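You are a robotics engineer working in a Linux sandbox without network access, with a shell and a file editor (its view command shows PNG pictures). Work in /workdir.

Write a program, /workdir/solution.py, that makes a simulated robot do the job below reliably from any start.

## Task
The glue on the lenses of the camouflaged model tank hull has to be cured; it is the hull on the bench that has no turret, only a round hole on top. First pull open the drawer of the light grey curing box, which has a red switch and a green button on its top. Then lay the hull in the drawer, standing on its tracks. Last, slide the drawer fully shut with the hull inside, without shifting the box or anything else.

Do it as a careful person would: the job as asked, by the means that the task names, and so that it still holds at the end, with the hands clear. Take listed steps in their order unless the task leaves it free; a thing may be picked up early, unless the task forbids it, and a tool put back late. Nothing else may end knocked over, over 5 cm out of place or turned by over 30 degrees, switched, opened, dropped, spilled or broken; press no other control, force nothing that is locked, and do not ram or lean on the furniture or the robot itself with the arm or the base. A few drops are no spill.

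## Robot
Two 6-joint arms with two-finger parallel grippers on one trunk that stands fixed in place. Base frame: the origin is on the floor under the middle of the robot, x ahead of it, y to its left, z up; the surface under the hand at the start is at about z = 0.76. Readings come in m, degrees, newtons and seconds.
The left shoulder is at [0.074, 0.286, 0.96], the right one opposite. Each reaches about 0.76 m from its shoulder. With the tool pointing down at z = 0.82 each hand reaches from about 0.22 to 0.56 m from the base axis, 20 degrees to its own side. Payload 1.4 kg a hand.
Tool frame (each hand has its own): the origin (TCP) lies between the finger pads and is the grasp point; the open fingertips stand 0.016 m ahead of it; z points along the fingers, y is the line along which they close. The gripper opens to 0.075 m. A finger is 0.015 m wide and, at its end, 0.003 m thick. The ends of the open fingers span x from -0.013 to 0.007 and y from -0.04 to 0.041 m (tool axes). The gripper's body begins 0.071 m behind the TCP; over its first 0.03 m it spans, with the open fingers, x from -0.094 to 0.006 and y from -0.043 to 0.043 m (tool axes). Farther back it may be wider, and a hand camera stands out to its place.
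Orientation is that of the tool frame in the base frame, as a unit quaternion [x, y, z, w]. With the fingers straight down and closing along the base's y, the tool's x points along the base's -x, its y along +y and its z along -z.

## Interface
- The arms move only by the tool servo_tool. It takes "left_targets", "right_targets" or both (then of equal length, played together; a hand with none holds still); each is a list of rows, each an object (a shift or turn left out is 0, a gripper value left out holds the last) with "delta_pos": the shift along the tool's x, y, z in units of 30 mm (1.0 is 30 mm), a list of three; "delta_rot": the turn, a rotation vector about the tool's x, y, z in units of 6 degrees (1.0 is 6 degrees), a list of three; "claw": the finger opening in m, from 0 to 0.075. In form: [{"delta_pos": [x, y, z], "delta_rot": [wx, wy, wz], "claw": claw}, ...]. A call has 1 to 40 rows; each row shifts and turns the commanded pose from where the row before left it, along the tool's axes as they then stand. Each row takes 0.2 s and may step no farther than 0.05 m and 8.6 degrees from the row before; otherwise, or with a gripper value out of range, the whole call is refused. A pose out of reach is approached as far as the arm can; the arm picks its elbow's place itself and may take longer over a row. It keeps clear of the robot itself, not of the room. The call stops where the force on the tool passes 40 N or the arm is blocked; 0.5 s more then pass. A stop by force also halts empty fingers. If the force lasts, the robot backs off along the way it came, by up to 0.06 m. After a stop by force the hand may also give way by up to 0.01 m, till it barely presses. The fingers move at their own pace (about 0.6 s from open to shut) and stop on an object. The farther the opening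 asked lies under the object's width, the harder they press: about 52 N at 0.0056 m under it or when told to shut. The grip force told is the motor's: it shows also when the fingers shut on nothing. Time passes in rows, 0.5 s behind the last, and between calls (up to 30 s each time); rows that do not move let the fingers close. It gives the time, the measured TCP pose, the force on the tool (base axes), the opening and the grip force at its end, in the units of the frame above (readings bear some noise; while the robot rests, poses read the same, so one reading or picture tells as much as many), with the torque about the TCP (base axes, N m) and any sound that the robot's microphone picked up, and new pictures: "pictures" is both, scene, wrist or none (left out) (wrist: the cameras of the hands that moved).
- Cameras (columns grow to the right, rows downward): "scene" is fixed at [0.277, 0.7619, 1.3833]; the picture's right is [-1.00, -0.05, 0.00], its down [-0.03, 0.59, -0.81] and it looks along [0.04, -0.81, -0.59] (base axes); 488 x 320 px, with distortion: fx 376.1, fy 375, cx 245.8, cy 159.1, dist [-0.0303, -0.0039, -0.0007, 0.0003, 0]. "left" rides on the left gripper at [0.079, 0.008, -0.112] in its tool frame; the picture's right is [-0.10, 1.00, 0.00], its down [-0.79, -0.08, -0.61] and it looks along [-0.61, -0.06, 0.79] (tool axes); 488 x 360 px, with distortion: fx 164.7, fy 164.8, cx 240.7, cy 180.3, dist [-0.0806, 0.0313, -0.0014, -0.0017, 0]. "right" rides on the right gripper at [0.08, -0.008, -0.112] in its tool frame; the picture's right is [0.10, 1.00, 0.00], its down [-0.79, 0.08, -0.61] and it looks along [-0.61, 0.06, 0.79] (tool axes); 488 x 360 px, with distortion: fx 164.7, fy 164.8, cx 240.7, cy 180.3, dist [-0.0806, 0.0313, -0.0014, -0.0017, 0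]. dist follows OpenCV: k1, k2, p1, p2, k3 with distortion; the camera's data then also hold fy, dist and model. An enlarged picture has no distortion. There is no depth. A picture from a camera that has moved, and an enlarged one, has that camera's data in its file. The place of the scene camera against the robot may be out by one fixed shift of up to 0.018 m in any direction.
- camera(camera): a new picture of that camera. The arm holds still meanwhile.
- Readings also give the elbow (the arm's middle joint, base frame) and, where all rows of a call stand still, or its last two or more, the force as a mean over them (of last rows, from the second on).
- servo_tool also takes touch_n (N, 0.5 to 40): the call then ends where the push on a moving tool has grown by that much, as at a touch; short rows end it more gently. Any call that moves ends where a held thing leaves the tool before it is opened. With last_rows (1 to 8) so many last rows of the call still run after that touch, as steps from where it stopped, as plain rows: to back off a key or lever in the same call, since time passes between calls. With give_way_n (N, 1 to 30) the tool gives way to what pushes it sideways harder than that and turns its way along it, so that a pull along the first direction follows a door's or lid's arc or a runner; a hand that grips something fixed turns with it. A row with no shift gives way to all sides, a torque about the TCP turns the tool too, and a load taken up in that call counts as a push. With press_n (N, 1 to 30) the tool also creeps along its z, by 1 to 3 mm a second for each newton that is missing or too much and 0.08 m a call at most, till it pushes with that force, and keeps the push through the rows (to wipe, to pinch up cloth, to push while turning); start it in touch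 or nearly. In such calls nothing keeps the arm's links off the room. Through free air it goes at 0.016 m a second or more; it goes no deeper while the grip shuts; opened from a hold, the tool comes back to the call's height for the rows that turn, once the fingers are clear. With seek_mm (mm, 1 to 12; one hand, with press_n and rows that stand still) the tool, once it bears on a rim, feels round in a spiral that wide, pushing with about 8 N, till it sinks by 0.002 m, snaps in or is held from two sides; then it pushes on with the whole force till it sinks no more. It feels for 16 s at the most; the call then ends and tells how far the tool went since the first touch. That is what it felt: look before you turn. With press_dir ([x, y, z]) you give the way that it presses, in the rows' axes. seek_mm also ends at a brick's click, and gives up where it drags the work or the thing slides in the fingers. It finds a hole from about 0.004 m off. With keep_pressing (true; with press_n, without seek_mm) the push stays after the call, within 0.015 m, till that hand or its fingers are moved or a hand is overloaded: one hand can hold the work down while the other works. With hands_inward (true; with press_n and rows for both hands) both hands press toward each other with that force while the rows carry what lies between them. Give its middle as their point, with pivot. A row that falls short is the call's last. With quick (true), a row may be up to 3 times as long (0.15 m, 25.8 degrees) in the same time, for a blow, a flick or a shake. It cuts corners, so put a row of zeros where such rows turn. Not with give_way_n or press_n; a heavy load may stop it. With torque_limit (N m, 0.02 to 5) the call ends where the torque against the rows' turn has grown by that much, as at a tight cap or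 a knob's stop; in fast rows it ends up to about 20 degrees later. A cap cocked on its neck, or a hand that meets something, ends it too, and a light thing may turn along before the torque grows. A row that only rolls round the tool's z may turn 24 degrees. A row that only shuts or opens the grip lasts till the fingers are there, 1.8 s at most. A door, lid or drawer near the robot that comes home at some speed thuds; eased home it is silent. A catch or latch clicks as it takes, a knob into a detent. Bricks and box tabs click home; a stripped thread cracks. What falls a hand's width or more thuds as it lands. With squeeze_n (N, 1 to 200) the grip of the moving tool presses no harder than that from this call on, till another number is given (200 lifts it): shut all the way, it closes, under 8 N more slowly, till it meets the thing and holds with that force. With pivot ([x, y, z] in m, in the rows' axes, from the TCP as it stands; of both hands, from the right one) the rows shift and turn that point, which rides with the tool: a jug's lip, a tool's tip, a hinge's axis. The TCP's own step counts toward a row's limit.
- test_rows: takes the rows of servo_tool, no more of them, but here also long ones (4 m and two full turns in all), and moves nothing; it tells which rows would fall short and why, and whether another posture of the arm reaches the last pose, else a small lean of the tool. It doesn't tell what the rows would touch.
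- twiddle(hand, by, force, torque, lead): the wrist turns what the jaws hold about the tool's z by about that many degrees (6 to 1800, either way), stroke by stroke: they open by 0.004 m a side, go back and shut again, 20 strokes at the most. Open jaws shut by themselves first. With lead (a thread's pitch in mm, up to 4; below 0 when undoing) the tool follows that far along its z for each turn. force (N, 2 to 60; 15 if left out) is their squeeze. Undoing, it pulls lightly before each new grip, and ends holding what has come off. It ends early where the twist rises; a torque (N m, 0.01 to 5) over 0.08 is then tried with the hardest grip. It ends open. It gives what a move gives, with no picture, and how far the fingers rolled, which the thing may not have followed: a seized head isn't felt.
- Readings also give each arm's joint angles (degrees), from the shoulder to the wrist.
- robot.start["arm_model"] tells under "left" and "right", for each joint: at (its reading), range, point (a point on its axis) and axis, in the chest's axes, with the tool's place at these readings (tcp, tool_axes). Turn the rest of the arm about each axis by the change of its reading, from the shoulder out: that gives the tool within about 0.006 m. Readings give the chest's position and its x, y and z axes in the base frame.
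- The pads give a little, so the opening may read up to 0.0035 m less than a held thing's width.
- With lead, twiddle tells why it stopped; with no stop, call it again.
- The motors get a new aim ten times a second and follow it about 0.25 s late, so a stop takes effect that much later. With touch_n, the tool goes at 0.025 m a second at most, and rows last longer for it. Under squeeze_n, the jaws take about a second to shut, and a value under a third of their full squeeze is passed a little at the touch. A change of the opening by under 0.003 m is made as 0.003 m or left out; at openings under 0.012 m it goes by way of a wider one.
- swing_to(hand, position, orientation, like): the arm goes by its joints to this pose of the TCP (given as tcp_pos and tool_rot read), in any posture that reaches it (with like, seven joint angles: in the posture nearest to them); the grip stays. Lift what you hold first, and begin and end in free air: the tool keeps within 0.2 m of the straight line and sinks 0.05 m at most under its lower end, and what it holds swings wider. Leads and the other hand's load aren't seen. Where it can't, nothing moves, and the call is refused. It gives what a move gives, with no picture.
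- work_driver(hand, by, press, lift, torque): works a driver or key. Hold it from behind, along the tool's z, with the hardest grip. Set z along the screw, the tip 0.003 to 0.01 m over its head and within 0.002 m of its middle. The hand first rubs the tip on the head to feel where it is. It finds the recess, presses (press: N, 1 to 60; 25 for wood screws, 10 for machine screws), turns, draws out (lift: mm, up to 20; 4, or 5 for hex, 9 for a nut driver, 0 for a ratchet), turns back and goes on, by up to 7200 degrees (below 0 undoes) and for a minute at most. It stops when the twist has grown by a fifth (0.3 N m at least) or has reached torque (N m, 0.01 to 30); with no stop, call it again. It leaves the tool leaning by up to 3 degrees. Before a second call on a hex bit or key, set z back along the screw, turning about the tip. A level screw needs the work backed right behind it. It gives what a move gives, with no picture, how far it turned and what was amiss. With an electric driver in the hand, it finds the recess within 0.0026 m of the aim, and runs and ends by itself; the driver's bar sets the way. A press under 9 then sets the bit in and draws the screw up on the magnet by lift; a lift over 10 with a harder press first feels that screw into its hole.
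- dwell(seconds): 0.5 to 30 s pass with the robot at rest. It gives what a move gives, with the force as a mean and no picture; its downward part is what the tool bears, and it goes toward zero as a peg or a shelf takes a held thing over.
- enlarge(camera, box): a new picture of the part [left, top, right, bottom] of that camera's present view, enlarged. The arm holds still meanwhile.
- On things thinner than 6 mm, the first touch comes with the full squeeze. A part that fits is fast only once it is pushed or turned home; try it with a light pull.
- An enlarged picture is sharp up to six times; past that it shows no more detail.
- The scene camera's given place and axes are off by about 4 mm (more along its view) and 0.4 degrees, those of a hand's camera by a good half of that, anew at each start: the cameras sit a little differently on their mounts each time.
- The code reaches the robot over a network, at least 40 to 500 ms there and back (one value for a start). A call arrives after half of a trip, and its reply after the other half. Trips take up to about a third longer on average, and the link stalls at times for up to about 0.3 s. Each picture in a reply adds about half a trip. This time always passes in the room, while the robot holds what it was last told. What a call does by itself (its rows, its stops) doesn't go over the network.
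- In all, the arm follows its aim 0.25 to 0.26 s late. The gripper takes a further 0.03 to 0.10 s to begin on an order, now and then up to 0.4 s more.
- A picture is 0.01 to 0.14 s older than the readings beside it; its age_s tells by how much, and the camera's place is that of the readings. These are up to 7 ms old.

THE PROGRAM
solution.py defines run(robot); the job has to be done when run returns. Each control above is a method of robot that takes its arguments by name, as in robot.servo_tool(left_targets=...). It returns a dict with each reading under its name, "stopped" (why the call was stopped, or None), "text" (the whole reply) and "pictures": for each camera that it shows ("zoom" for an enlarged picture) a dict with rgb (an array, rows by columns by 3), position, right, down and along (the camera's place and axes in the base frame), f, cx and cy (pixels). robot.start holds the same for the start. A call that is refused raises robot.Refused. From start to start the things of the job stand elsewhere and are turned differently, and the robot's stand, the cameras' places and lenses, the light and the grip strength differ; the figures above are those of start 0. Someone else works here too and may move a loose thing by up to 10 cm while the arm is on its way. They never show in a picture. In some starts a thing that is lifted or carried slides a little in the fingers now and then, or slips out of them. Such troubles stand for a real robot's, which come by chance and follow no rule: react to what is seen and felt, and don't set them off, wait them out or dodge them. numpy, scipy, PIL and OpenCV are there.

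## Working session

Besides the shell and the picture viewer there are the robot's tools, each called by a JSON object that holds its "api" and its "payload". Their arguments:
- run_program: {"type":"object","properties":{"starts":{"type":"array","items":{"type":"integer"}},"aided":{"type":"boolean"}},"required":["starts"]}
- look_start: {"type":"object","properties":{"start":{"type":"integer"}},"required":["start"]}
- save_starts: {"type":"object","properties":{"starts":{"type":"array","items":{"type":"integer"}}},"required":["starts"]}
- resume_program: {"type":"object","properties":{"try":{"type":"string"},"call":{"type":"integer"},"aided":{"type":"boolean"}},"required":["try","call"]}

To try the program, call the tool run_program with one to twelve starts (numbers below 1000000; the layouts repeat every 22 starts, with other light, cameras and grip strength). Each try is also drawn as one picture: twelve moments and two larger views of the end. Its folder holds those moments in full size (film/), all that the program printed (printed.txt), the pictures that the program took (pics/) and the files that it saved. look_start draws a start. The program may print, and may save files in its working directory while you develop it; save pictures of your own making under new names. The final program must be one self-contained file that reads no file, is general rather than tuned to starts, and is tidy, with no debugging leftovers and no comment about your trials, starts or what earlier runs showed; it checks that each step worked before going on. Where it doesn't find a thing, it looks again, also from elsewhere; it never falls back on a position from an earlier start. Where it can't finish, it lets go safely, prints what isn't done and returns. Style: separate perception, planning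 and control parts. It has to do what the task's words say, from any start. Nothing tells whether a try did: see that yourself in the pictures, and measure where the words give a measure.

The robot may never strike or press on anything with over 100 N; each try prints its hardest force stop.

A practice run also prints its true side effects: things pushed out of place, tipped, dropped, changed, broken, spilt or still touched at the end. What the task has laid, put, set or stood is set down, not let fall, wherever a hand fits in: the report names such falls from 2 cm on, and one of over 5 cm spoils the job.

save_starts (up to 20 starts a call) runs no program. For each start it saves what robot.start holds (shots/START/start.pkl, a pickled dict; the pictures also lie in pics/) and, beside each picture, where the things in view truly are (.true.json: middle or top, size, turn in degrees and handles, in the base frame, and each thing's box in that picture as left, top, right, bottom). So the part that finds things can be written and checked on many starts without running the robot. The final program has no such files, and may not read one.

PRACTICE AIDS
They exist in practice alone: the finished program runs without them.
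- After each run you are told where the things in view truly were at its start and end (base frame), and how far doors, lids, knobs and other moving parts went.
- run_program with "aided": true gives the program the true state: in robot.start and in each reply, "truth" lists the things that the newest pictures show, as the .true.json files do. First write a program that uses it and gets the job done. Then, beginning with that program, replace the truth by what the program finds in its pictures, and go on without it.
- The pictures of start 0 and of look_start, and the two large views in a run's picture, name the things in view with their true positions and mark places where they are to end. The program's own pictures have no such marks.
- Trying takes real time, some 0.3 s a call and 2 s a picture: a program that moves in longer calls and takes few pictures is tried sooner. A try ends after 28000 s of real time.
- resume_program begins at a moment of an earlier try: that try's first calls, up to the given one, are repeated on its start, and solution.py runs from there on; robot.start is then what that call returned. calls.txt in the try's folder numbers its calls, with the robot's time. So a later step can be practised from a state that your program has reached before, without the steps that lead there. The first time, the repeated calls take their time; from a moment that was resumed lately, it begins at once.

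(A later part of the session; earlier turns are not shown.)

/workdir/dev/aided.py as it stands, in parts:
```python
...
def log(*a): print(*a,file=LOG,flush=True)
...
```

```bash
cd /workdir; d=$(ls -d runs/* | tail -1); echo $d; cat $d/log.txt | sed 's/  */ /g; s/\[ /[/g' | cut -c1-170 | sed -n '30,200p' | grep -v "above\|settle"
```

```text
runs/008_start4
feel t=44.4 left [406.2 295.1 779.8] err [0. 0.1 3.6] [0. 0. 0.] Fz 15.3 gap 0.0745 0.0 
unload t=45.8 left [405.9 295.6 782.1] err [-0.3 0.5 -15.7] [-0.1 0.1 -0.1] Fz 2.9 gap 0.0749 0.1 
raise t=46.7 left [405.6 295. 782.2] err [-0.3 -0.6 -2.9] [0. 0. 0.] Fz 2.8 gap 0.0749 0.0 
raise t=47.6 left [405.2 295.1 782.6] err [-0.4 0.1 -2.6] [0.1 0.1 -0.1] Fz 0.5 gap 0.075 0.1 
 PIC LPt ([0.405, 0.294, 0.771], 174.0, 0) 0.1392 [0.51, -0.28, 0.782]
claw t=50.0 left [405.4 294.9 782.6] err [0.2 -0.2 0. ] [0. -0. 0.1] Fz 1.2 gap 0.0507 22.0 
 PIC LPg ([0.403, 0.294, 0.771], 174.0, 0) 0.1392 [0.51, -0.28, 0.782]
lift t=51.9 left [401.2 294.9 841.6] err [-4.2 0. -11. ] [-0. 1.5 0.2] Fz -2.8 gap 0.0497 22.3 
 PIC LPh ([0.399, 0.294, 0.828], 174.0, 4) 0.1392 [0.51, -0.28, 0.782]
lane t=57.1 left [412.6 245.5 856.6] err [-0.4 0.6 9. ] [-0. -0.7 0.2] Fz -0.5 gap 0.0497 21.2 
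carry t=61.5 left [412.1 -123.1 848.1] err [-0.9 1.9 0.5] [-0.2 -0.1 -0.7] Fz -2.4 gap 0.0497 21.6 
lower t=63.2 left [414. -126.6 812.2] err [1. -1.6 4.6] [-0.1 -0.2 -0.3] Fz 0.4 gap 0.0497 21.6 
 PIC LSa ([0.419, -0.101, 0.785], 40.0, 5) 0.1392 [0.51, -0.28, 0.782]
feel t=69.8 left [416.8 -130.7 791.1] err [3.8 -5.7 20.5] [-1.3 -1.3 -0. ] Fz 1.7 gap 0.0496 21.1 
feel t=70.8 left [417.6 -130. 790.4] err [0.8 0.7 3.3] [-0.2 -0. 0.2] Fz 3.7 gap 0.0496 24.7 
 PIC LSb ([0.425, -0.108, 0.771], 39.0, 0) 0.1392 [0.51, -0.28, 0.782]
unload t=72.4 left [416.2 -128.5 792.9] err [-1.4 1.5 -9.5] [0.3 0.2 -0.1] Fz -0.5 gap 0.0496 23.9 
claw t=73.5 left [416.2 -129.4 794.4] err [0. -0.9 1.5] [0.1 -0.2 -0.1] Fz -0.2 gap 0.0685 0.0 
up t=75.5 left [418.1 -129.5 869.5] err [1.9 -0.1 5.1] [-0.9 -0.6 0.1] Fz -0.8 gap 0.0685 0.2 
 PIC LSc ([0.423, -0.106, 0.771], 39.0, 0) 0.1392 [0.51, -0.28, 0.782]
park t=79.5 left [330.5 249.9 947.2] err [0.5 -0.1 -2.8] [1. 0.7 0.1] Fz 1.6 gap 0.0685 0.1 
via t=83.2 right [401.8 -154.9 952.4] err [-6.2 -4.9 2.4] [0.5 0.4 -0. ] Fz -0.8 gap 0.075 0.0 
 PIC RP0 ([0.423, -0.106, 0.771], 39.0, 0) 0.1392 [0.51, -0.28, 0.782]
 PIC RP1 ([0.423, -0.106, 0.771], 39.0, 0) 0.1392 [0.51, -0.28, 0.782]
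down t=88.9 right [421.8 -104.5 793.2] err [-1.2 1.5 -0.8] [-0.7 0.7 0.2] Fz 1.6 gap 0.075 0.1 
feel t=94.0 right [427.9 -103. 778.8] err [4.9 3. 14.8] [0.8 -1.2 -0.1] Fz 3.1 gap 0.075 0.0 
feel t=94.9 right [428. -103.1 778.8] err [0.1 -0.1 4. ] [0. 0. 0.] Fz 5.5 gap 0.075 0.0 
unload t=96.3 right [423.3 -105.6 778.7] err [-4.7 -2.5 -18.1] [-0.7 1. 0.2] Fz -1.2 gap 0.075 0.2 
raise t=97.2 right [422. -106.5 779.4] err [-1.3 -0.9 -2.3] [-0.3 0.4 -0.1] Fz -2.6 gap 0.075 0.0 
raise t=98.1 right [422.5 -106.3 782.7] err [0.5 0.2 0.3] [0.1 -0.2 0. ] Fz -1.8 gap 0.075 0.0 
 PIC RPt ([0.423, -0.106, 0.771], 39.0, 0) 0.1392 [0.51, -0.28, 0.782]
claw t=100.4 right [423.5 -105.9 785.9] err [1. 0.4 3.2] [-0. -0.1 -0.2] Fz -0.6 gap 0.0498 23.4 
 PIC RPg ([0.424, -0.106, 0.771], 37.0, 0) 0.1392 [0.51, -0.28, 0.782]
lift t=102.4 right [422. -107.9 850.6] err [-1.5 -2. -5.3] [-0.4 0.5 0.1] Fz -2.4 gap 0.0498 23.5 
 PIC RPh ([0.422, -0.107, 0.835], 37.0, 0) 0.1392 [0.51, -0.28, 0.782]
higher t=103.9 right [421.4 -108.8 880. ] err [-0.6 -0.9 -0.6] [0.2 0.1 -0.1] Fz -2.6 gap 0.0498 23.5 
carry t=106.8 right [530.6 -273.9 894.6] err [2.6 6.1 9.7] [1. -1.1 0.5] Fz 0.1 gap 0.0498 23.2 
 PIC RT ([0.528, -0.28, 0.881], -1.0, 3) 0.1392 [0.51, -0.28, 0.782]
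carry t=108.4 right [530.8 -278.4 864.4] err [2.8 1.6 4.5] [0.5 -0.5 0.1] Fz 1.6 gap 0.0498 23.3 
lower t=110.1 right [527.2 -280.7 820.7] err [-0.8 -0.7 0.8] [0.1 0.1 -0.2] Fz 2.4 gap 0.0498 23.0 
 PIC RSa ([0.525, -0.286, 0.807], -1.0, 2) 0.1392 [0.51, -0.28, 0.782]
feel t=113.3 right [530. -281.2 795.7] err [2. -1.2 12.8] [-0. -0.6 -0.3] Fz 6.4 gap 0.0498 23.5 
feel t=114.1 right [533.8 -279.8 795.9] err [3.8 1.4 4.2] [-0.2 -1. 0.2] Fz 7.6 gap 0.0498 23.3 
 PIC RSb ([0.532, -0.288, 0.784], -2.0, 3) 0.1322 [0.517, -0.28, 0.782]
unload t=115.7 right [533.9 -280.7 796.1] err [0.1 -0.9 -11.8] [0. -0. -0.2] Fz 3.2 gap 0.0498 23.1 
claw t=116.8 right [533.4 -281.4 796. ] err [-0.5 -0.7 -0.1] [0.1 0.2 0. ] Fz 1.8 gap 0.0678 0.0 
up t=118.4 right [524.1 -282.4 846.1] err [-9.3 -1. -19.9] [-0.8 2.9 0. ] Fz -3.0 gap 0.0678 0.1 
 PIC RSc ([0.53, -0.288, 0.783], -2.0, 0) 0.1339 [0.515, -0.28, 0.782]
higher t=120.0 right [525.2 -281.8 875.2] err [1.1 0.6 -0.9] [0. 0. 0.] Fz -2.0 gap 0.0678 0.1 
over t=121.8 right [416.2 -282.7 893.5] err [-2.9 -1.7 -0.2] [-0. 0.3 0.2] Fz -2.3 gap 0.0328 0.0 
pre t=122.8 right [426.8 -279.7 866.4] err [7.7 1.3 12.7] [0.3 -1.9 -0.2] Fz 2.7 gap 0.0298 0.1 
 PIC R8 ([0.53, -0.288, 0.783], -2.0, 0) 0.1339 [0.515, -0.28, 0.782]
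down t=126.3 right [429.4 -279.2 803.6] err [0.3 1.8 -0.1] [0.2 -0. 0. ] Fz 2.7 gap 0.0298 0.0 
claw t=128.6 right [431.7 -278.8 803.4] err [2.3 0.4 -0.2] [-0.4 -0.5 0.8] Fz 1.6 gap 0.0095 8.6 
claw t=129.6 right [431.5 -278.7 803.3] err [-0.2 0.1 -0.1] [0.2 0. -0.1] Fz 1.2 gap 0.0146 0.0 
push t=133.5 right [543.6 -278.9 797.7] err [-11. -0.2 -5.6] [-0.1 1.9 -0.3] Fz -0.4 gap 0.0146 0.4 
push t=134.6 right [549. -279.1 797.8] err [0.4 -0.2 0.1] [0. 0.2 -0.1] Fz 0.6 gap 0.0146 0.2 
push t=135.7 right [553. -278.7 797.9] err [-1. 0.4 0.1] [-0. 0.2 -0. ] Fz 0.4 gap 0.0146 0.2 
push t=136.7 right [559.2 -278.5 798.1] err [1.2 0.2 0.2] [0. -0.2 -0.1] Fz 0.6 gap 0.0146 0.7 
push t=137.8 right [564.9 -278.5 798.1] err [0.7 0. 0. ] [0. 0. 0.] Fz -0.8 gap 0.0146 0.4 
push t=138.9 right [569.9 -278.2 797.8] err [0. 0.3 -0.3] [-0.1 -0.2 -0. ] Fz 1.5 gap 0.0146 0.1 
push t=139.9 right [573.8 -277.9 798.7] err [-1.1 0.3 0.9] [0. 0. 0.] Fz 0.0 gap 0.0146 0.0 ['heard: click']
relax t=140.8 right [574.3 -277.6 796.1] err [5.5 0.3 -2.6] [0.1 -0.6 0.1] Fz -0.7 gap 0.0146 0.0 
claw t=141.9 right [573.5 -277.8 794.1] err [-0.8 -0.2 -2. ] [0.1 0.1 0. ] Fz 0.0 gap 0.0265 0.1 
up t=144.0 right [557.8 -281. 878.7] err [-0.7 -3.2 -5.4] [-0.2 0.8 0.2] Fz -2.4 gap 0.0265 0.1 
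front t=147.4 right [538.8 -279.5 950. ] err [0.8 0.5 4. ] [0.2 -0.7 0.3] Fz -0.7 gap 0.0748 0.1 
 PIC R9 ([0.667, -0.288, 0.783], -2.0, 0) -0.0 [0.649, -0.28, 0.782]
```

{"api": "run_program", "payload": {"starts": [1,2,5,9,13,18,19,11], "aided": true}}

```text
start 1: the program ran to its end; ended at 140 s after 128 calls; force stops 0; side effects: none; picture: runs/009_start1/film.png
truly, at the start (base frame, m): curing box drawer middle [0.549, -0.18, 0.782], slid to 0.0 (shut 0.0, open 0.15); model tank hull middle [0.432, 0.377, 0.771], turned 158.0 degrees; clear backing film middle [0.338, 0.054, 0.76], its own corners [[0.321, 0.076, 0.76], [0.334, 0.027, 0.76], [0.355, 0.033, 0.76], [0.343, 0.081, 0.76]], 100% lying open; black tweezers middle [0.277, 0.128, 0.764], turned 82.0 degrees; curing box start button middle [0.545, -0.24, 0.867], slid to -0.0 (shut 0.0, open 0.004); black tweezers leaf middle [0.272, 0.12, 0.764], turned to -0.0 degrees (shut 0.0, open 2.0); model road wheel middle [0.28, 0.034, 0.762], turned 22.0 degrees; glue needle middle [0.379, 0.209, 0.795], turned -90.0 degrees; holographic foil sheet middle [0.395, 0.109, 0.76], its own corners [[0.332, 0.135, 0.76], [0.349, 0.058, 0.765], [0.458, 0.082, 0.76], [0.441, 0.16, 0.76]], 100% lying open; model road wheel middle [0.266, 0.032, 0.762], turned 50.0 degrees; used foil sheet middle [0.41, 0.038, 0.76], its own corners [[0.359, 0.057, 0.76], [0.373, -0.001, 0.76], [0.46, 0.019, 0.76], [0.447, 0.078, 0.76]], 100% lying open; curing box power switch middle [0.545, -0.115, 0.866], turned to 8.0 degrees (shut 8.0, open -8.0); taped glue stand middle [0.377, 0.211, 0.779], turned -97.0 degrees; small parts tin middle [0.43, 0.184, 0.769], turned -90.0 degrees; curing box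 cord middle [0.417, -0.374, 0.775]; curing box middle [0.6, -0.18, 0.812], turned -90.0 degrees
truly, at the end (base frame, m): curing box drawer middle [0.549, -0.18, 0.782], slid to 0.0 (shut 0.0, open 0.15); model tank hull middle [0.564, -0.172, 0.783], turned -4.0 degrees; curing box start button middle [0.545, -0.24, 0.867], slid to -0.0 (shut 0.0, open 0.004); curing box power switch middle [0.545, -0.115, 0.866], turned to 8.0 degrees (shut 8.0, open -8.0); taped glue stand middle [0.377, 0.211, 0.779], turned -97.0 degrees; curing box middle [0.6, -0.18, 0.812], turned -90.0 degrees; model hatch middle [0.415, 0.193, 0.765], turned -40.0 degrees; model hatch middle [0.427, 0.199, 0.765], turned 40.0 degrees; model hatch middle [0.424, 0.189, 0.765], turned 7.0 degrees; small parts tin middle [0.43, 0.184, 0.769], turned -90.0 degrees; model stowage box middle [0.434, 0.19, 0.766], turned 5.0 degrees; model road wheel middle [0.446, 0.192, 0.766], turned 87.0 degrees; model road wheel middle [0.434, 0.17, 0.766], turned 83.0 degrees; model stowage box middle [0.446, 0.176, 0.766], turned 75.0 degrees; foil snippet middle [0.465, 0.238, 0.76], its own corners [[0.455, 0.242, 0.76], [0.457, 0.23, 0.76], [0.475, 0.234, 0.76], [0.473, 0.246, 0.76]], 100% lying open; foil snippet middle [0.466, 0.258, 0.76], its own corners [[0.458, 0.267, 0.76], [0.456, 0.251, 0.76], [0.474, 0.249, 0.76], [0.476, 0.265, 0.76]], 100% lying open
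truly, parts that move: curing box drawer slides from 0 (shut) to 150 (open) mm: 0 at the start, 0 to 138.2 on the way, 0 at the end; curing box start button slides from 0 (shut) to 4 (open) mm: -0 at the start, -0 to -0 on the way, -0 at the end; black tweezers leaf turns from 0 (shut) to 2 (open) degrees: -0 at the start, -0 to -0 on the way, -0 at the end; curing box power switch turns from 8 (shut) to -8 (open) degrees: 8 at the start, 8 to 8 on the way, 8 at the end; fume fan switch turns from 8 (shut) to -8 (open) degrees: 8 at the start, 8 to 8 on the way, 8 at the end; outlet box switch turns from 8 (shut) to -8 (open) degrees: -8 at the start, -8 to -8 on the way, -8 at the end

start 2: the program ran to its end; ended at 131 s after 124 calls; force stops 0; side effects: none; picture: runs/009_start2/film.png
truly, at the start (base frame, m): curing box drawer middle [0.599, -0.23, 0.782], slid to 0.0 (shut 0.0, open 0.15); model tank hull middle [0.497, 0.327, 0.771], turned -34.0 degrees; drawer top [0.631, -0.23, 0.769], turned -90.0 degrees; black tweezers middle [0.327, 0.078, 0.764], turned 82.0 degrees; black tweezers leaf middle [0.322, 0.07, 0.764], turned to -0.0 degrees (shut 0.0, open 2.0); model road wheel middle [0.33, -0.016, 0.762], turned 22.0 degrees; model road wheel middle [0.316, -0.018, 0.762], turned 50.0 degrees; holographic foil sheet middle [0.445, 0.059, 0.76], its own corners [[0.382, 0.085, 0.76], [0.399, 0.008, 0.765], [0.508, 0.032, 0.76], [0.491, 0.11, 0.76]], 100% lying open; taped glue stand middle [0.427, 0.161, 0.779], turned -97.0 degrees; small parts tin middle [0.48, 0.134, 0.769], turned -90.0 degrees; used foil sheet middle [0.46, -0.012, 0.76], its own corners [[0.409, 0.007, 0.76], [0.423, -0.051, 0.76], [0.51,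 -0.031, 0.76], [0.497, 0.028, 0.76]], 100% lying open; foil snippet middle [0.515, 0.188, 0.76], its own corners [[0.505, 0.192, 0.76], [0.507, 0.18, 0.76], [0.525, 0.184, 0.76], [0.523, 0.196, 0.76]], 100% lying open; foil snippet middle [0.516, 0.208, 0.76], its own corners [[0.508, 0.217, 0.76], [0.506, 0.201, 0.76], [0.524, 0.199, 0.76], [0.526, 0.215, 0.76]], 100% lying open; curing box start button middle [0.595, -0.29, 0.867], slid to -0.0 (shut 0.0, open 0.004); curing box power switch middle [0.595, -0.165, 0.866], turned to 8.0 degrees (shut 8.0, open -8.0); curing box cord middle [0.467, -0.424, 0.775]
truly, at the end (base frame, m): curing box drawer middle [0.599, -0.23, 0.782], slid to 0.0 (shut 0.0, open 0.15); model tank hull middle [0.621, -0.229, 0.783], turned 179.0 degrees; drawer top [0.631, -0.23, 0.769], turned -90.0 degrees; curing box start button middle [0.595, -0.29, 0.867], slid to -0.0 (shut 0.0, open 0.004); curing box power switch middle [0.595, -0.165, 0.866], turned to 8.0 degrees (shut 8.0, open -8.0); curing box middle [0.65, -0.23, 0.812], turned -90.0 degrees; taped glue stand middle [0.427, 0.161, 0.779], turned -97.0 degrees; model hatch middle [0.477, 0.149, 0.765], turned 40.0 degrees; black tweezers leaf middle [0.322, 0.07, 0.764], turned to -0.0 degrees (shut 0.0, open 2.0); black tweezers middle [0.327, 0.078, 0.764], turned 82.0 degrees; model hatch middle [0.474, 0.139, 0.765], turned 7.0 degrees; curing box cord middle [0.467, -0.424, 0.775]; model hatch middle [0.488, 0.148, 0.765], turned -83.0 degrees; model stowage box middle [0.484, 0.14, 0.766], turned 5.0 degrees; small parts tin middle [0.48, 0.134, 0.769], turned -90.0 degrees; foil snippet middle [0.516, 0.208, 0.76], its own corners [[0.508, 0.217, 0.76], [0.506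, 0.201, 0.76], [0.524, 0.199, 0.76], [0.526, 0.215, 0.76]], 100% lying open
truly, parts that move: curing box drawer slides from 0 (shut) to 150 (open) mm: 0 at the start, 0 to 141.4 on the way, 0 at the end; black tweezers leaf turns from 0 (shut) to 2 (open) degrees: -0 at the start, -0 to -0 on the way, -0 at the end; curing box start button slides from 0 (shut) to 4 (open) mm: -0 at the start, -0 to -0 on the way, -0 at the end; curing box power switch turns from 8 (shut) to -8 (open) degrees: 8 at the start, 8 to 8 on the way, 8 at the end; fan rotor turns from 0 (shut) to 360 (open) degrees: 0 at the start, 0 to 0 on the way, 0 at the end; outlet box switch turns from 8 (shut) to -8 (open) degrees: -8 at the start, -8 to -8 on the way, -8 at the end

start 5: the program ran to its end; ended at 125 s after 125 calls; force stops 0; side effects: none; picture: runs/009_start5/film.png
truly, at the start (base frame, m): curing box drawer middle [0.549, -0.23, 0.782], slid to 0.0 (shut 0.0, open 0.15); model tank hull middle [0.29, 0.328, 0.772], turned -157.0 degrees; black tweezers middle [0.277, 0.078, 0.764], turned 82.0 degrees; black tweezers leaf middle [0.272, 0.07, 0.764], turned to -0.0 degrees (shut 0.0, open 2.0); holographic foil sheet middle [0.395, 0.059, 0.76], its own corners [[0.332, 0.085, 0.76], [0.349, 0.008, 0.765], [0.458, 0.032, 0.76], [0.441, 0.11, 0.76]], 100% lying open; model road wheel middle [0.28, -0.016, 0.762], turned 22.0 degrees; model road wheel middle [0.266, -0.018, 0.762], turned 50.0 degrees; taped glue stand middle [0.377, 0.161, 0.779], turned -97.0 degrees; used foil sheet middle [0.41, -0.012, 0.76], its own corners [[0.359, 0.007, 0.76], [0.373, -0.051, 0.76], [0.46, -0.031, 0.76], [0.447, 0.028, 0.76]], 100% lying open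; small parts tin middle [0.43, 0.134, 0.769], turned -90.0 degrees; curing box start button middle [0.545, -0.29, 0.867], slid to -0.0 (shut 0.0, open 0.004); curing box cord middle [0.417, -0.424, 0.775]; foil snippet middle [0.465, 0.188, 0.76], its own corners [[0.455, 0.192, 0.76], [0.457, 0.18, 0.76], [0.475, 0.184, 0.76], [0.473, 0.196, 0.76]], 100% lying open; curing box power switch middle [0.545, -0.165, 0.866], turned to 8.0 degrees (shut 8.0, open -8.0); foil snippet middle [0.466, 0.208, 0.76], its own corners [[0.458, 0.217, 0.76], [0.456, 0.201, 0.76], [0.474, 0.199, 0.76], [0.476, 0.215, 0.76]], 100% lying open; foil offcut middle [0.508, 0.201, 0.76], its own corners [[0.48, 0.241, 0.76], [0.489, 0.157, 0.76], [0.533, 0.161, 0.76], [0.535, 0.247, 0.76]], 100% lying open
truly, at the end (base frame, m): curing box drawer middle [0.549, -0.23, 0.782], slid to 0.0 (shut 0.0, open 0.15); model tank hull middle [0.571, -0.23, 0.783], turned 179.0 degrees; curing box start button middle [0.545, -0.29, 0.867], slid to -0.0 (shut 0.0, open 0.004); curing box power switch middle [0.545, -0.165, 0.866], turned to 8.0 degrees (shut 8.0, open -8.0); curing box middle [0.6, -0.23, 0.812], turned -90.0 degrees; taped glue stand middle [0.377, 0.161, 0.779], turned -97.0 degrees; model hatch middle [0.427, 0.149, 0.765], turned 40.0 degrees; model hatch middle [0.424, 0.139, 0.765], turned 7.0 degrees; foil snippet middle [0.466, 0.208, 0.76], its own corners [[0.458, 0.217, 0.76], [0.456, 0.201, 0.76], [0.474, 0.199, 0.76], [0.476, 0.215, 0.76]], 100% lying open; model hatch middle [0.438, 0.148, 0.765], turned -83.0 degrees; model stowage box middle [0.434, 0.14, 0.766], turned 5.0 degrees; small parts tin middle [0.43, 0.134, 0.769], turned -90.0 degrees; foil snippet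 middle [0.465, 0.188, 0.76], its own corners [[0.455, 0.192, 0.76], [0.457, 0.18, 0.76], [0.475, 0.184, 0.76], [0.473, 0.196, 0.76]], 100% lying open; model road wheel middle [0.446, 0.142, 0.766], turned 87.0 degrees; foil offcut middle [0.508, 0.201, 0.76], its own corners [[0.48, 0.241, 0.76], [0.489, 0.157, 0.76], [0.533, 0.161, 0.76], [0.535, 0.247, 0.76]], 100% lying open; black tweezers middle [0.277, 0.078, 0.764], turned 82.0 degrees
truly, parts that move: curing box drawer slides from 0 (shut) to 150 (open) mm: 0 at the start, 0 to 144.5 on the way, 0 at the end; black tweezers leaf turns from 0 (shut) to 2 (open) degrees: -0 at the start, -0 to -0 on the way, -0 at the end; curing box start button slides from 0 (shut) to 4 (open) mm: -0 at the start, -0 to -0 on the way, -0 at the end; curing box power switch turns from 8 (shut) to -8 (open) degrees: 8 at the start, 8 to 8 on the way, 8 at the end; outlet box switch turns from 8 (shut) to -8 (open) degrees: -8 at the start, -8 to -8 on the way, -8 at the end

start 9: the program ran to its end; ended at 135 s after 120 calls; force stops 0; side effects: none; picture: runs/009_start9/film.png
truly, at the start (base frame, m): curing box drawer middle [0.549, -0.23, 0.782], slid to 0.0 (shut 0.0, open 0.15); model tank hull middle [0.345, 0.304, 0.771], turned 101.0 degrees; outlet box switch middle [0.3, -0.595, 0.801], turned to -8.0 degrees (shut 8.0, open -8.0); curing box plug middle [0.385, -0.595, 0.812], turned 180.0 degrees; black tweezers middle [0.277, 0.078, 0.764], turned 82.0 degrees; black tweezers leaf middle [0.272, 0.07, 0.764], turned to -0.0 degrees (shut 0.0, open 2.0); model road wheel middle [0.28, -0.016, 0.762], turned 22.0 degrees; model road wheel middle [0.266, -0.018, 0.762],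 turned 50.0 degrees; clear backing film middle [0.338, 0.004, 0.76], its own corners [[0.321, 0.026, 0.76], [0.334, -0.023, 0.76], [0.355, -0.017, 0.76], [0.342, 0.031, 0.76]], 100% lying open; holographic foil sheet middle [0.395, 0.059, 0.76], its own corners [[0.332, 0.085, 0.76], [0.349, 0.008, 0.765], [0.458, 0.032, 0.76], [0.441, 0.11, 0.76]], 100% lying open; used foil sheet middle [0.41, -0.012, 0.76], its own corners [[0.359, 0.007, 0.76], [0.373, -0.051, 0.76], [0.46, -0.031, 0.76], [0.447, 0.028, 0.76]], 100% lying open; taped glue stand middle [0.377, 0.161, 0.779], turned -97.0 degrees; small parts tin middle [0.43, 0.134, 0.769], turned -90.0 degrees; fume fan plug middle [0.49, -0.595, 0.812], turned 180.0 degrees; curing box cord middle [0.417, -0.424, 0.775]; fume fan cord middle [0.515, -0.457, 0.779]
truly, at the end (base frame, m): curing box drawer middle [0.549, -0.23, 0.782], slid to 0.0 (shut 0.0, open 0.15); model tank hull middle [0.57, -0.227, 0.783], turned 0.0 degrees; curing box start button middle [0.545, -0.29, 0.867], slid to -0.0 (shut 0.0, open 0.004); curing box power switch middle [0.545, -0.165, 0.866], turned to 8.0 degrees (shut 8.0, open -8.0); curing box middle [0.6, -0.23, 0.812], turned -90.0 degrees; taped glue stand middle [0.377, 0.161, 0.779], turned -97.0 degrees; model hatch middle [0.424, 0.139, 0.765], turned 7.0 degrees; foil snippet middle [0.466, 0.208, 0.76], its own corners [[0.458, 0.217, 0.76], [0.456, 0.201, 0.76], [0.474, 0.199, 0.76], [0.476, 0.215, 0.76]], 100% lying open; model hatch middle [0.438, 0.148, 0.765], turned -83.0 degrees; model stowage box middle [0.434, 0.14, 0.766], turned 5.0 degrees; small parts tin middle [0.43, 0.134, 0.769], turned -90.0 degrees; foil snippet middle [0.465, 0.188, 0.76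], its own corners [[0.455, 0.192, 0.76], [0.457, 0.18, 0.76], [0.475, 0.184, 0.76], [0.473, 0.196, 0.76]], 100% lying open; model road wheel middle [0.446, 0.142, 0.766], turned 87.0 degrees; model stowage box middle [0.434, 0.131, 0.766], turned 85.0 degrees; curing box cord middle [0.417, -0.424, 0.775]; black tweezers middle [0.277, 0.078, 0.764], turned 82.0 degrees
truly, parts that move: curing box drawer slides from 0 (shut) to 150 (open) mm: 0 at the start, 0 to 142.3 on the way, 0 at the end; outlet box switch turns from 8 (shut) to -8 (open) degrees: -8 at the start, -8 to -8 on the way, -8 at the end; black tweezers leaf turns from 0 (shut) to 2 (open) degrees: -0 at the start, -0 to -0 on the way, -0 at the end; curing box start button slides from 0 (shut) to 4 (open) mm: -0 at the start, -0 to -0 on the way, -0 at the end; curing box power switch turns from 8 (shut) to -8 (open) degrees: 8 at the start, 8 to 8 on the way, 8 at the end

start 13: the program ran to its end; ended at 155 s after 125 calls; force stops 0; side effects: none; picture: runs/009_start13/film.png
truly, at the start (base frame, m): curing box drawer middle [0.549, -0.18, 0.782], slid to 0.0 (shut 0.0, open 0.15); model tank hull middle [0.317, 0.378, 0.771], turned -106.0 degrees; black tweezers middle [0.277, 0.128, 0.764], turned 82.0 degrees; black tweezers leaf middle [0.272, 0.12, 0.764], turned to -0.0 degrees (shut 0.0, open 2.0); model road wheel middle [0.28, 0.034, 0.762], turned 22.0 degrees; holographic foil sheet middle [0.395, 0.109, 0.76], its own corners [[0.332, 0.135, 0.76], [0.349, 0.058, 0.765], [0.458, 0.082, 0.76], [0.441, 0.16, 0.76]], 100% lying open; model road wheel middle [0.266, 0.032, 0.762], turned 50.0 degrees; used foil sheet middle [0.41, 0.038, 0.76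], its own corners [[0.359, 0.057, 0.76], [0.373, -0.001, 0.76], [0.46, 0.019, 0.76], [0.447, 0.078, 0.76]], 100% lying open; taped glue stand middle [0.377, 0.211, 0.779], turned -97.0 degrees; small parts tin middle [0.43, 0.184, 0.769], turned -90.0 degrees; curing box start button middle [0.545, -0.24, 0.867], slid to -0.0 (shut 0.0, open 0.004); curing box power switch middle [0.545, -0.115, 0.866], turned to 8.0 degrees (shut 8.0, open -8.0); foil snippet middle [0.465, 0.238, 0.76], its own corners [[0.455, 0.242, 0.76], [0.457, 0.23, 0.76], [0.475, 0.234, 0.76], [0.473, 0.246, 0.76]], 100% lying open; curing box cord middle [0.417, -0.374, 0.775]; foil snippet middle [0.466, 0.258, 0.76], its own corners [[0.458, 0.267, 0.76], [0.456, 0.251, 0.76], [0.474, 0.249, 0.76], [0.476, 0.265, 0.76]], 100% lying open; curing box middle [0.6, -0.18, 0.812], turned -90.0 degrees
truly, at the end (base frame, m): curing box drawer middle [0.549, -0.18, 0.782], slid to 0.0 (shut 0.0, open 0.15); model tank hull middle [0.57, -0.178, 0.783], turned -179.0 degrees; curing box start button middle [0.545, -0.24, 0.867], slid to -0.0 (shut 0.0, open 0.004); curing box power switch middle [0.545, -0.115, 0.866], turned to 8.0 degrees (shut 8.0, open -8.0); taped glue stand middle [0.377, 0.211, 0.779], turned -97.0 degrees; curing box middle [0.6, -0.18, 0.812], turned -90.0 degrees; model hatch middle [0.427, 0.199, 0.765], turned 40.0 degrees; model hatch middle [0.424, 0.189, 0.765], turned 7.0 degrees; small parts tin middle [0.43, 0.184, 0.769], turned -90.0 degrees; model stowage box middle [0.434, 0.19, 0.766], turned 5.0 degrees; model hatch middle [0.438, 0.198, 0.765], turned -83.0 degrees; model road wheel middle [0.446, 0.192, 0.766], turned 87.0 degrees; foil snippet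 middle [0.465, 0.238, 0.76], its own corners [[0.455, 0.242, 0.76], [0.457, 0.23, 0.76], [0.475, 0.234, 0.76], [0.473, 0.246, 0.76]], 100% lying open; black tweezers middle [0.277, 0.128, 0.764], turned 82.0 degrees; foil snippet middle [0.466, 0.258, 0.76], its own corners [[0.458, 0.267, 0.76], [0.456, 0.251, 0.76], [0.474, 0.249, 0.76], [0.476, 0.265, 0.76]], 100% lying open; black tweezers leaf middle [0.272, 0.12, 0.764], turned to -0.0 degrees (shut 0.0, open 2.0)
truly, parts that move: curing box drawer slides from 0 (shut) to 150 (open) mm: 0 at the start, 0 to 142.8 on the way, 0 at the end; black tweezers leaf turns from 0 (shut) to 2 (open) degrees: -0 at the start, -0 to -0 on the way, -0 at the end; curing box start button slides from 0 (shut) to 4 (open) mm: -0 at the start, -0 to -0 on the way, -0 at the end; curing box power switch turns from 8 (shut) to -8 (open) degrees: 8 at the start, 8 to 8 on the way, 8 at the end; fume fan switch turns from 8 (shut) to -8 (open) degrees: 8 at the start, 8 to 8 on the way, 8 at the end

start 18: the program ran to its end; ended at 142 s after 132 calls; force stops 0; side effects: none; picture: runs/009_start18/film.png
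truly, at the start (base frame, m): curing box drawer middle [0.599, -0.18, 0.782], slid to 0.0 (shut 0.0, open 0.15); model tank hull middle [0.535, 0.393, 0.771], turned 46.0 degrees; black tweezers leaf middle [0.322, 0.12, 0.764], turned to -0.0 degrees (shut 0.0, open 2.0); black tweezers middle [0.327, 0.128, 0.764], turned 82.0 degrees; model road wheel middle [0.316, 0.032, 0.762], turned 50.0 degrees; holographic foil sheet middle [0.445, 0.109, 0.76], its own corners [[0.382, 0.135, 0.76], [0.399, 0.058, 0.765], [0.508, 0.082, 0.76], [0.491, 0.16, 0.76]], 100% lying open; outlet box switch middle [0.35, -0.545, 0.801], turned to -8.0 degrees (shut 8.0, open -8.0); used foil sheet middle [0.46, 0.038, 0.76], its own corners [[0.409, 0.057, 0.76], [0.423, -0.001, 0.76], [0.51, 0.019, 0.76], [0.497, 0.078, 0.76]], 100% lying open; taped glue stand middle [0.427, 0.211, 0.779], turned -97.0 degrees; small parts tin middle [0.48, 0.184, 0.769], turned -90.0 degrees; curing box plug middle [0.435, -0.545, 0.812], turned 180.0 degrees; foil snippet middle [0.515, 0.238, 0.76], its own corners [[0.505, 0.242, 0.76], [0.507, 0.23, 0.76], [0.525, 0.234, 0.76], [0.523, 0.246, 0.76]], 100% lying open; foil snippet middle [0.516, 0.258, 0.76], its own corners [[0.508, 0.267, 0.76], [0.506, 0.251, 0.76], [0.524, 0.249, 0.76], [0.526, 0.265, 0.76]], 100% lying open; curing box cord middle [0.467, -0.374, 0.775]; foil offcut middle [0.558, 0.251, 0.76], its own corners [[0.53, 0.291, 0.76], [0.539, 0.207, 0.76], [0.583, 0.211, 0.76], [0.585, 0.297, 0.76]], 100% lying open; curing box power switch middle [0.595, -0.115, 0.866], turned to 8.0 degrees (shut 8.0, open -8.0)
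truly, at the end (base frame, m): curing box drawer middle [0.599, -0.18, 0.782], slid to 0.0 (shut 0.0, open 0.15); model tank hull middle [0.623, -0.178, 0.783], turned 2.0 degrees; drawer top [0.631, -0.18, 0.769], turned -90.0 degrees; curing box power switch middle [0.595, -0.115, 0.866], turned to 8.0 degrees (shut 8.0, open -8.0); curing box start button middle [0.595, -0.24, 0.867], slid to -0.0 (shut 0.0, open 0.004); curing box middle [0.65, -0.18, 0.812], turned -90.0 degrees; taped glue stand middle [0.427, 0.211, 0.779], turned -97.0 degrees; black tweezers leaf middle [0.322, 0.12, 0.764], turned to -0.0 degrees (shut 0.0, open 2.0); black tweezers middle [0.327, 0.128, 0.764], turned 82.0 degrees; model hatch middle [0.477, 0.199, 0.765], turned 40.0 degrees; model hatch middle [0.474, 0.189, 0.765], turned 7.0 degrees; small parts tin middle [0.48, 0.184, 0.769], turned -90.0 degrees; model stowage box middle [0.484, 0.19, 0.766], turned 5.0 degrees; model hatch middle [0.488, 0.198, 0.765], turned -83.0 degrees; model road wheel middle [0.496, 0.192, 0.766], turned 87.0 degrees; holographic foil sheet middle [0.445, 0.109, 0.76], its own corners [[0.382, 0.135, 0.76], [0.399, 0.058, 0.765], [0.508, 0.082, 0.76], [0.491, 0.16, 0.76]], 100% lying open
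truly, parts that move: curing box drawer slides from 0 (shut) to 150 (open) mm: 0 at the start, 0 to 143.1 on the way, 0 at the end; black tweezers leaf turns from 0 (shut) to 2 (open) degrees: -0 at the start, -0 to -0 on the way, -0 at the end; outlet box switch turns from 8 (shut) to -8 (open) degrees: -8 at the start, -8 to -8 on the way, -8 at the end; curing box power switch turns from 8 (shut) to -8 (open) degrees: 8 at the start, 8 to 8 on the way, 8 at the end; curing box start button slides from 0 (shut) to 4 (open) mm: -0 at the start, -0 to -0 on the way, -0 at the end

start 19: the program ran to its end; ended at 184 s after 138 calls; force stops 0; side effects: none; picture: runs/009_start19/film.png
truly, at the start (base frame, m): curing box drawer middle [0.649, -0.23, 0.782], slid to 0.0 (shut 0.0, open 0.15); model tank hull middle [0.498, 0.321, 0.771], turned -73.0 degrees; black tweezers leaf middle [0.372, 0.07, 0.764], turned to -0.0 degrees (shut 0.0, open 2.0); black tweezers middle [0.377, 0.078, 0.764], turned 82.0 degrees; model road wheel middle [0.366, -0.018, 0.762], turned 50.0 degrees; taped glue stand middle [0.477, 0.161, 0.779], turned -97.0 degrees; holographic foil sheet middle [0.495, 0.059, 0.76], its own corners [[0.432, 0.085, 0.76], [0.449, 0.008, 0.765], [0.558, 0.032, 0.76], [0.541, 0.11, 0.76]], 100% lying open; small parts tin middle [0.53, 0.134, 0.769], turned -90.0 degrees; used foil sheet middle [0.51, -0.012, 0.76], its own corners [[0.459, 0.007, 0.76], [0.473, -0.051, 0.76], [0.56, -0.031, 0.76], [0.547, 0.028, 0.76]], 100% lying open; foil snippet middle [0.565, 0.188, 0.76], its own corners [[0.555, 0.192, 0.76], [0.557, 0.18, 0.76], [0.575, 0.184, 0.76], [0.573, 0.196, 0.76]], 100% lying open; foil snippet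 middle [0.566, 0.208, 0.76], its own corners [[0.558, 0.217, 0.76], [0.556, 0.201, 0.76], [0.574, 0.199, 0.76], [0.576, 0.215, 0.76]], 100% lying open; curing box cord middle [0.517, -0.424, 0.775]; foil offcut middle [0.608, 0.201, 0.76], its own corners [[0.58, 0.241, 0.76], [0.589, 0.157, 0.76], [0.633, 0.161, 0.76], [0.635, 0.247, 0.76]], 100% lying open; curing box start button middle [0.645, -0.29, 0.867], slid to -0.0 (shut 0.0, open 0.004); curing box power switch middle [0.645, -0.165, 0.866], turned to 8.0 degrees (shut 8.0, open -8.0); outlet box switch middle [0.4, -0.595, 0.801], turned to -8.0 degrees (shut 8.0, open -8.0)
truly, at the end (base frame, m): curing box drawer middle [0.649, -0.23, 0.782], slid to 0.0 (shut 0.0, open 0.15); model tank hull middle [0.667, -0.231, 0.783], turned 176.0 degrees; curing box start button middle [0.645, -0.29, 0.867], slid to -0.0 (shut 0.0, open 0.004); curing box power switch middle [0.645, -0.165, 0.866], turned to 8.0 degrees (shut 8.0, open -8.0); curing box middle [0.7, -0.23, 0.812], turned -90.0 degrees; taped glue stand middle [0.477, 0.161, 0.779], turned -97.0 degrees; curing box cord middle [0.517, -0.424, 0.775]; used foil sheet middle [0.51, -0.012, 0.76], its own corners [[0.459, 0.007, 0.76], [0.473, -0.051, 0.76], [0.56, -0.031, 0.76], [0.547, 0.028, 0.76]], 100% lying open; fume fan cord middle [0.615, -0.457, 0.779]; small parts tin middle [0.53, 0.134, 0.769], turned -90.0 degrees; model stowage box middle [0.534, 0.14, 0.766], turned 5.0 degrees; model hatch middle [0.538, 0.148, 0.765], turned -83.0 degrees; model stowage box middle [0.534, 0.13, 0.766], turned 85.0 degrees; model road wheel middle [0.546, 0.141, 0.766], turned 87.0 degrees; foil snippet middle [0.566, 0.208, 0.76], its own corners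 [[0.558, 0.217, 0.76], [0.556, 0.201, 0.76], [0.574, 0.199, 0.76], [0.576, 0.215, 0.76]], 100% lying open; foil snippet middle [0.565, 0.188, 0.76], its own corners [[0.555, 0.192, 0.76], [0.557, 0.18, 0.76], [0.575, 0.184, 0.76], [0.573, 0.196, 0.76]], 100% lying open
truly, parts that move: curing box drawer slides from 0 (shut) to 150 (open) mm: 0 at the start, 0 to 139.4 on the way, 0 at the end; black tweezers leaf turns from 0 (shut) to 2 (open) degrees: -0 at the start, -0 to -0 on the way, -0 at the end; curing box start button slides from 0 (shut) to 4 (open) mm: -0 at the start, -0 to -0 on the way, -0 at the end; curing box power switch turns from 8 (shut) to -8 (open) degrees: 8 at the start, 8 to 8 on the way, 8 at the end; outlet box switch turns from 8 (shut) to -8 (open) degrees: -8 at the start, -8 to -8 on the way, -8 at the end; fume fan switch turns from 8 (shut) to -8 (open) degrees: 8 at the start, 8 to 8 on the way, 8 at the end; fan rotor turns from 0 (shut) to 360 (open) degrees: 0 at the start, 0 to 0 on the way, 0 at the end

start 11: the program ran to its end; ended at 58 s after 51 calls; force stops 0; side effects: model tank hull was let fall 3 cm into its place; picture: runs/009_start11/film.png
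truly, at the start (base frame, m): curing box drawer middle [0.649, -0.23, 0.782], slid to 0.0 (shut 0.0, open 0.15); model tank hull middle [0.545, 0.338, 0.771], turned 21.0 degrees; black tweezers leaf middle [0.372, 0.07, 0.764], turned to -0.0 degrees (shut 0.0, open 2.0); black tweezers middle [0.377, 0.078, 0.764], turned 82.0 degrees; model road wheel middle [0.366, -0.018, 0.762], turned 50.0 degrees; model road wheel middle [0.38, -0.016, 0.762], turned 22.0 degrees; clear backing film middle [0.438, 0.004, 0.76], its own corners [[0.421, 0.026, 0.76], [0.434, -0.023, 0.76], [0.455, -0.017, 0.76], [0.442, 0.031, 0.76]], 100% lying open; taped glue stand middle [0.477, 0.161, 0.779], turned -97.0 degrees; holographic foil sheet middle [0.495, 0.059, 0.76], its own corners [[0.432, 0.085, 0.76], [0.449, 0.008, 0.765], [0.558, 0.032, 0.76], [0.541, 0.11, 0.76]], 100% lying open; curing box power switch middle [0.645, -0.165, 0.866], turned to 8.0 degrees (shut 8.0, open -8.0); small parts tin middle [0.53, 0.134, 0.769], turned -90.0 degrees; curing box start button middle [0.645, -0.29, 0.867], slid to -0.0 (shut 0.0, open 0.004); used foil sheet middle [0.51, -0.012, 0.76], its own corners [[0.459, 0.007, 0.76], [0.473, -0.051, 0.76], [0.56, -0.031, 0.76], [0.547, 0.028, 0.76]], 100% lying open; curing box cord middle [0.517, -0.424, 0.775]; foil snippet middle [0.565, 0.188, 0.76], its own corners [[0.555, 0.192, 0.76], [0.557, 0.18, 0.76], [0.575, 0.184, 0.76], [0.573, 0.196, 0.76]], 100% lying open; foil snippet middle [0.566, 0.208, 0.76], its own corners [[0.558, 0.217, 0.76], [0.556, 0.201, 0.76], [0.574, 0.199, 0.76], [0.576, 0.215, 0.76]], 100% lying open
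truly, at the end (base frame, m): curing box drawer middle [0.506, -0.23, 0.782], slid to 0.1427 (shut 0.0, open 0.15); model tank hull middle [0.542, 0.334, 0.771], turned 41.0 degrees; drawer top [0.538, -0.23, 0.769], turned -90.0 degrees; model stowage box middle [0.555, 0.23, 0.761], turned 20.0 degrees; foil snippet middle [0.566, 0.208, 0.76], its own corners [[0.558, 0.217, 0.76], [0.556, 0.201, 0.76], [0.574, 0.199, 0.76], [0.576, 0.215, 0.76]], 100% lying open; foil offcut middle [0.608, 0.201, 0.76], its own corners [[0.58, 0.241, 0.76], [0.589, 0.157, 0.76], [0.633, 0.161, 0.76], [0.635, 0.247, 0.76]], 100% lying open; foil snippet middle [0.565, 0.188, 0.76], its own corners [[0.555, 0.192, 0.76], [0.557, 0.18, 0.76], [0.575, 0.184, 0.76], [0.573, 0.196, 0.76]], 100% lying open; model road wheel middle [0.526, 0.172, 0.762], turned -69.0 degrees; rolled tape scrap middle [0.512, 0.166, 0.762], turned 7.0 degrees; taped glue stand middle [0.477, 0.161, 0.779], turned -97.0 degrees; small parts tin middle [0.53, 0.134, 0.769], turned -90.0 degrees; dusting brush middle [0.612, 0.545, 0.765], turned -86.0 degrees; grey turret tray middle [0.735, 0.415, 0.768], turned -90.0 degrees; model road wheel middle [0.534, 0.119, 0.766], turned 83.0 degrees; model turret middle [0.735, 0.362, 0.773], turned -88.0 degrees; model turret middle [0.735, 0.414, 0.773], turned -88.0 degrees
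truly, parts that move: curing box drawer slides from 0 (shut) to 150 (open) mm: 0 at the start, 0 to 142.7 on the way, 142.7 at the end; black tweezers leaf turns from 0 (shut) to 2 (open) degrees: -0 at the start, -0 to -0 on the way, -0 at the end; curing box power switch turns from 8 (shut) to -8 (open) degrees: 8 at the start, 8 to 8 on the way, 8 at the end; curing box start button slides from 0 (shut) to 4 (open) mm: -0 at the start, -0 to -0 on the way, -0 at the end; fume fan switch turns from 8 (shut) to -8 (open) degrees: 8 at the start, 8 to 8 on the way, 8 at the end; fan rotor turns from 0 (shut) to 360 (open) degrees: 0 at the start, 0 to 0 on the way, 0 at the end; top bench pedestal drawer slides from 0 (shut) to 455 (open) mm: 0 at the start, 0 to 0 on the way, 0 at the end
STOPPED
```

```bash
cd /workdir; tail -3 runs/009_start11/log.txt | cut -c1-330; cat > dev/t2.py <<'E'
import pickle,glob,numpy as np
from scipy.spatial.transform import Rotation as Rot
np.set_printoptions(precision=0,suppress=True)
for d in sorted(glob.glob('runs/00[89]*')):
    o=d[5:]+' '
    for n in ['LPg','LSa','LSb','RPg','RSa']:
        try: r=pickle.load(open(f'{d}/{n}.pkl','rb'))
        except: continue
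        h=r['T']['model tank hull'];o+=f"{n}{(np.array(h['centre'])-r['pos'])*1000}t{h['tilt']} "
    print(o)
    print('      feel z', [l.split('[')[1].split(']')[0].split()[2] for l in open(d+'/log.txt') if l.startswith('feel')][::2])
E
python3 dev/t2.py
```

```text
claw       t=55.4 left [539.9 338.8 780.1] err [0.9 0.8 1.8] [ 0.1  0.  -0.3] Fz -0.2 gap 0.0499 21.8  
   PIC LPg ([0.542, 0.338, 0.771], 20.0, 0) 0.1427 [0.506, -0.23, 0.782]
lift       t=57.8 left [539.4 337.8 846.6] err [-0.5 -1.  -3.5] [ 0.1  0.3 -0.1] Fz -0.4 gap 0.0341 0.1 stopped in row 5 (left hand): the held thing left the tool; the commanded pose is now the measured one ['stopped in row 5 (left hand): the held thing left the tool; the commanded pose is now the measured one']
008_start4 LPg[ -2.  -1. -12.]t0 LSa[  7.  22. -20.]t5 LSb[  7.  22. -19.]t0 RPg[  1.  -0. -15.]t0 RSa[ -2.  -5. -14.]t2 
      feel z ['780.2', '791.1', '778.8', '795.7']
009_start1 LPg[  1.   1. -10.]t1 LSa[ 10.   8. -15.]t2 LSb[ 10.   7. -13.]t0 RPg[ -8.  -3. -10.]t4 RSa[-1.  9. -8.]t2 
      feel z ['779.7', '784.6', '780.7', '791.1']
009_start11 LPg[ 2. -1. -9.]t0 
      feel z ['775.9']
009_start13 LPg[ 3. -4. -8.]t0 LSa[  4.   7. -12.]t2 LSb[  4.   8. -10.]t1 RPg[ -2.   2. -13.]t0 RSa[ -1.   2. -10.]t2 
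      feel z ['777.', '782.3', '778.8', '792.']
009_start18 LPg[  1.  -4. -12.]t0 LSa[  1.   8. -19.]t3 LSb[  2.   8. -17.]t0 RPg[ 3.  4. -8.]t0 RSa[ 3.  2. -6.]t2 
      feel z ['778.8', '789.2', '775.5', '789.2']
009_start19 LPg[ 4.  2. -8.]t0 LSa[ -2.  -7. -11.]t1 LSb[ -1.  -6. -10.]t0 RPg[-2. -2. -8.]t0 RSa[ -3.  -2. -11.]t3 
      feel z ['773.6', '781.6', '776.1', '792.5']
009_start2 LPg[  2.   0. -11.]t0 LSa[ -3.   1. -12.]t1 LSb[ -3.   1. -12.]t0 RPg[ 1.  1. -8.]t0 RSa[ -0.   2. -11.]t5 
      feel z ['777.1', '783.3', '775.4', '791.9']
009_start5 LPg[ 1. -1. -7.]t2 LSa[ 2. -7. -9.]t2 LSb[ 1. -7. -7.]t0 RPg[ -1.  -1. -13.]t0 RSa[ -2.   1. -11.]t2 
      feel z ['776.1', '778.6', '776.8', '793.3']
009_start9 LPg[ -1.  -1. -12.]t0 LSa[ 10.  16. -17.]t2 LSb[ 10.  15. -15.]t1 RPg[  0.   0. -10.]t0 RSa[ 1.  5. -7.]t2 
      feel z ['780.2', '787.2', '775.7', '789.6']
```

```bash
cd /workdir; cat > dev/show.py <<'E'
import sys,pickle,cv2,numpy as np
out,cols,sc=sys.argv[1],int(sys.argv[2]),float(sys.argv[3]);ims=[]
for a in sys.argv[4:]:
    z=a.endswith('+');r=pickle.load(open('runs/'+a.rstrip('+')+'.pkl','rb'))
    im=r['zoom' if z else 'pic']['rgb'][...,::-1].copy();im=np.pad(im,((0,360-im.shape[0]),(0,488-im.shape[1]),(0,0)));cv2.putText(im,a,(5,15),0,.5,(0,255,255));ims.append(im)
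while len(ims)%cols: ims.append(ims[0]*0)
m=np.vstack([np.hstack(ims[r:r+cols]) for r in range(0,len(ims),cols)])
cv2.imwrite(out,cv2.resize(m,None,fx=sc,fy=sc,interpolation=cv2.INTER_AREA))
E
d=008_start4; python3 dev/show.py dev/v.png 3 1 $d/L1 $d/R1+ $d/R2 $d/R3 $d/LSa $d/LSc $d/RP0 $d/RT $d/RSc
```

```text
(no output)
```

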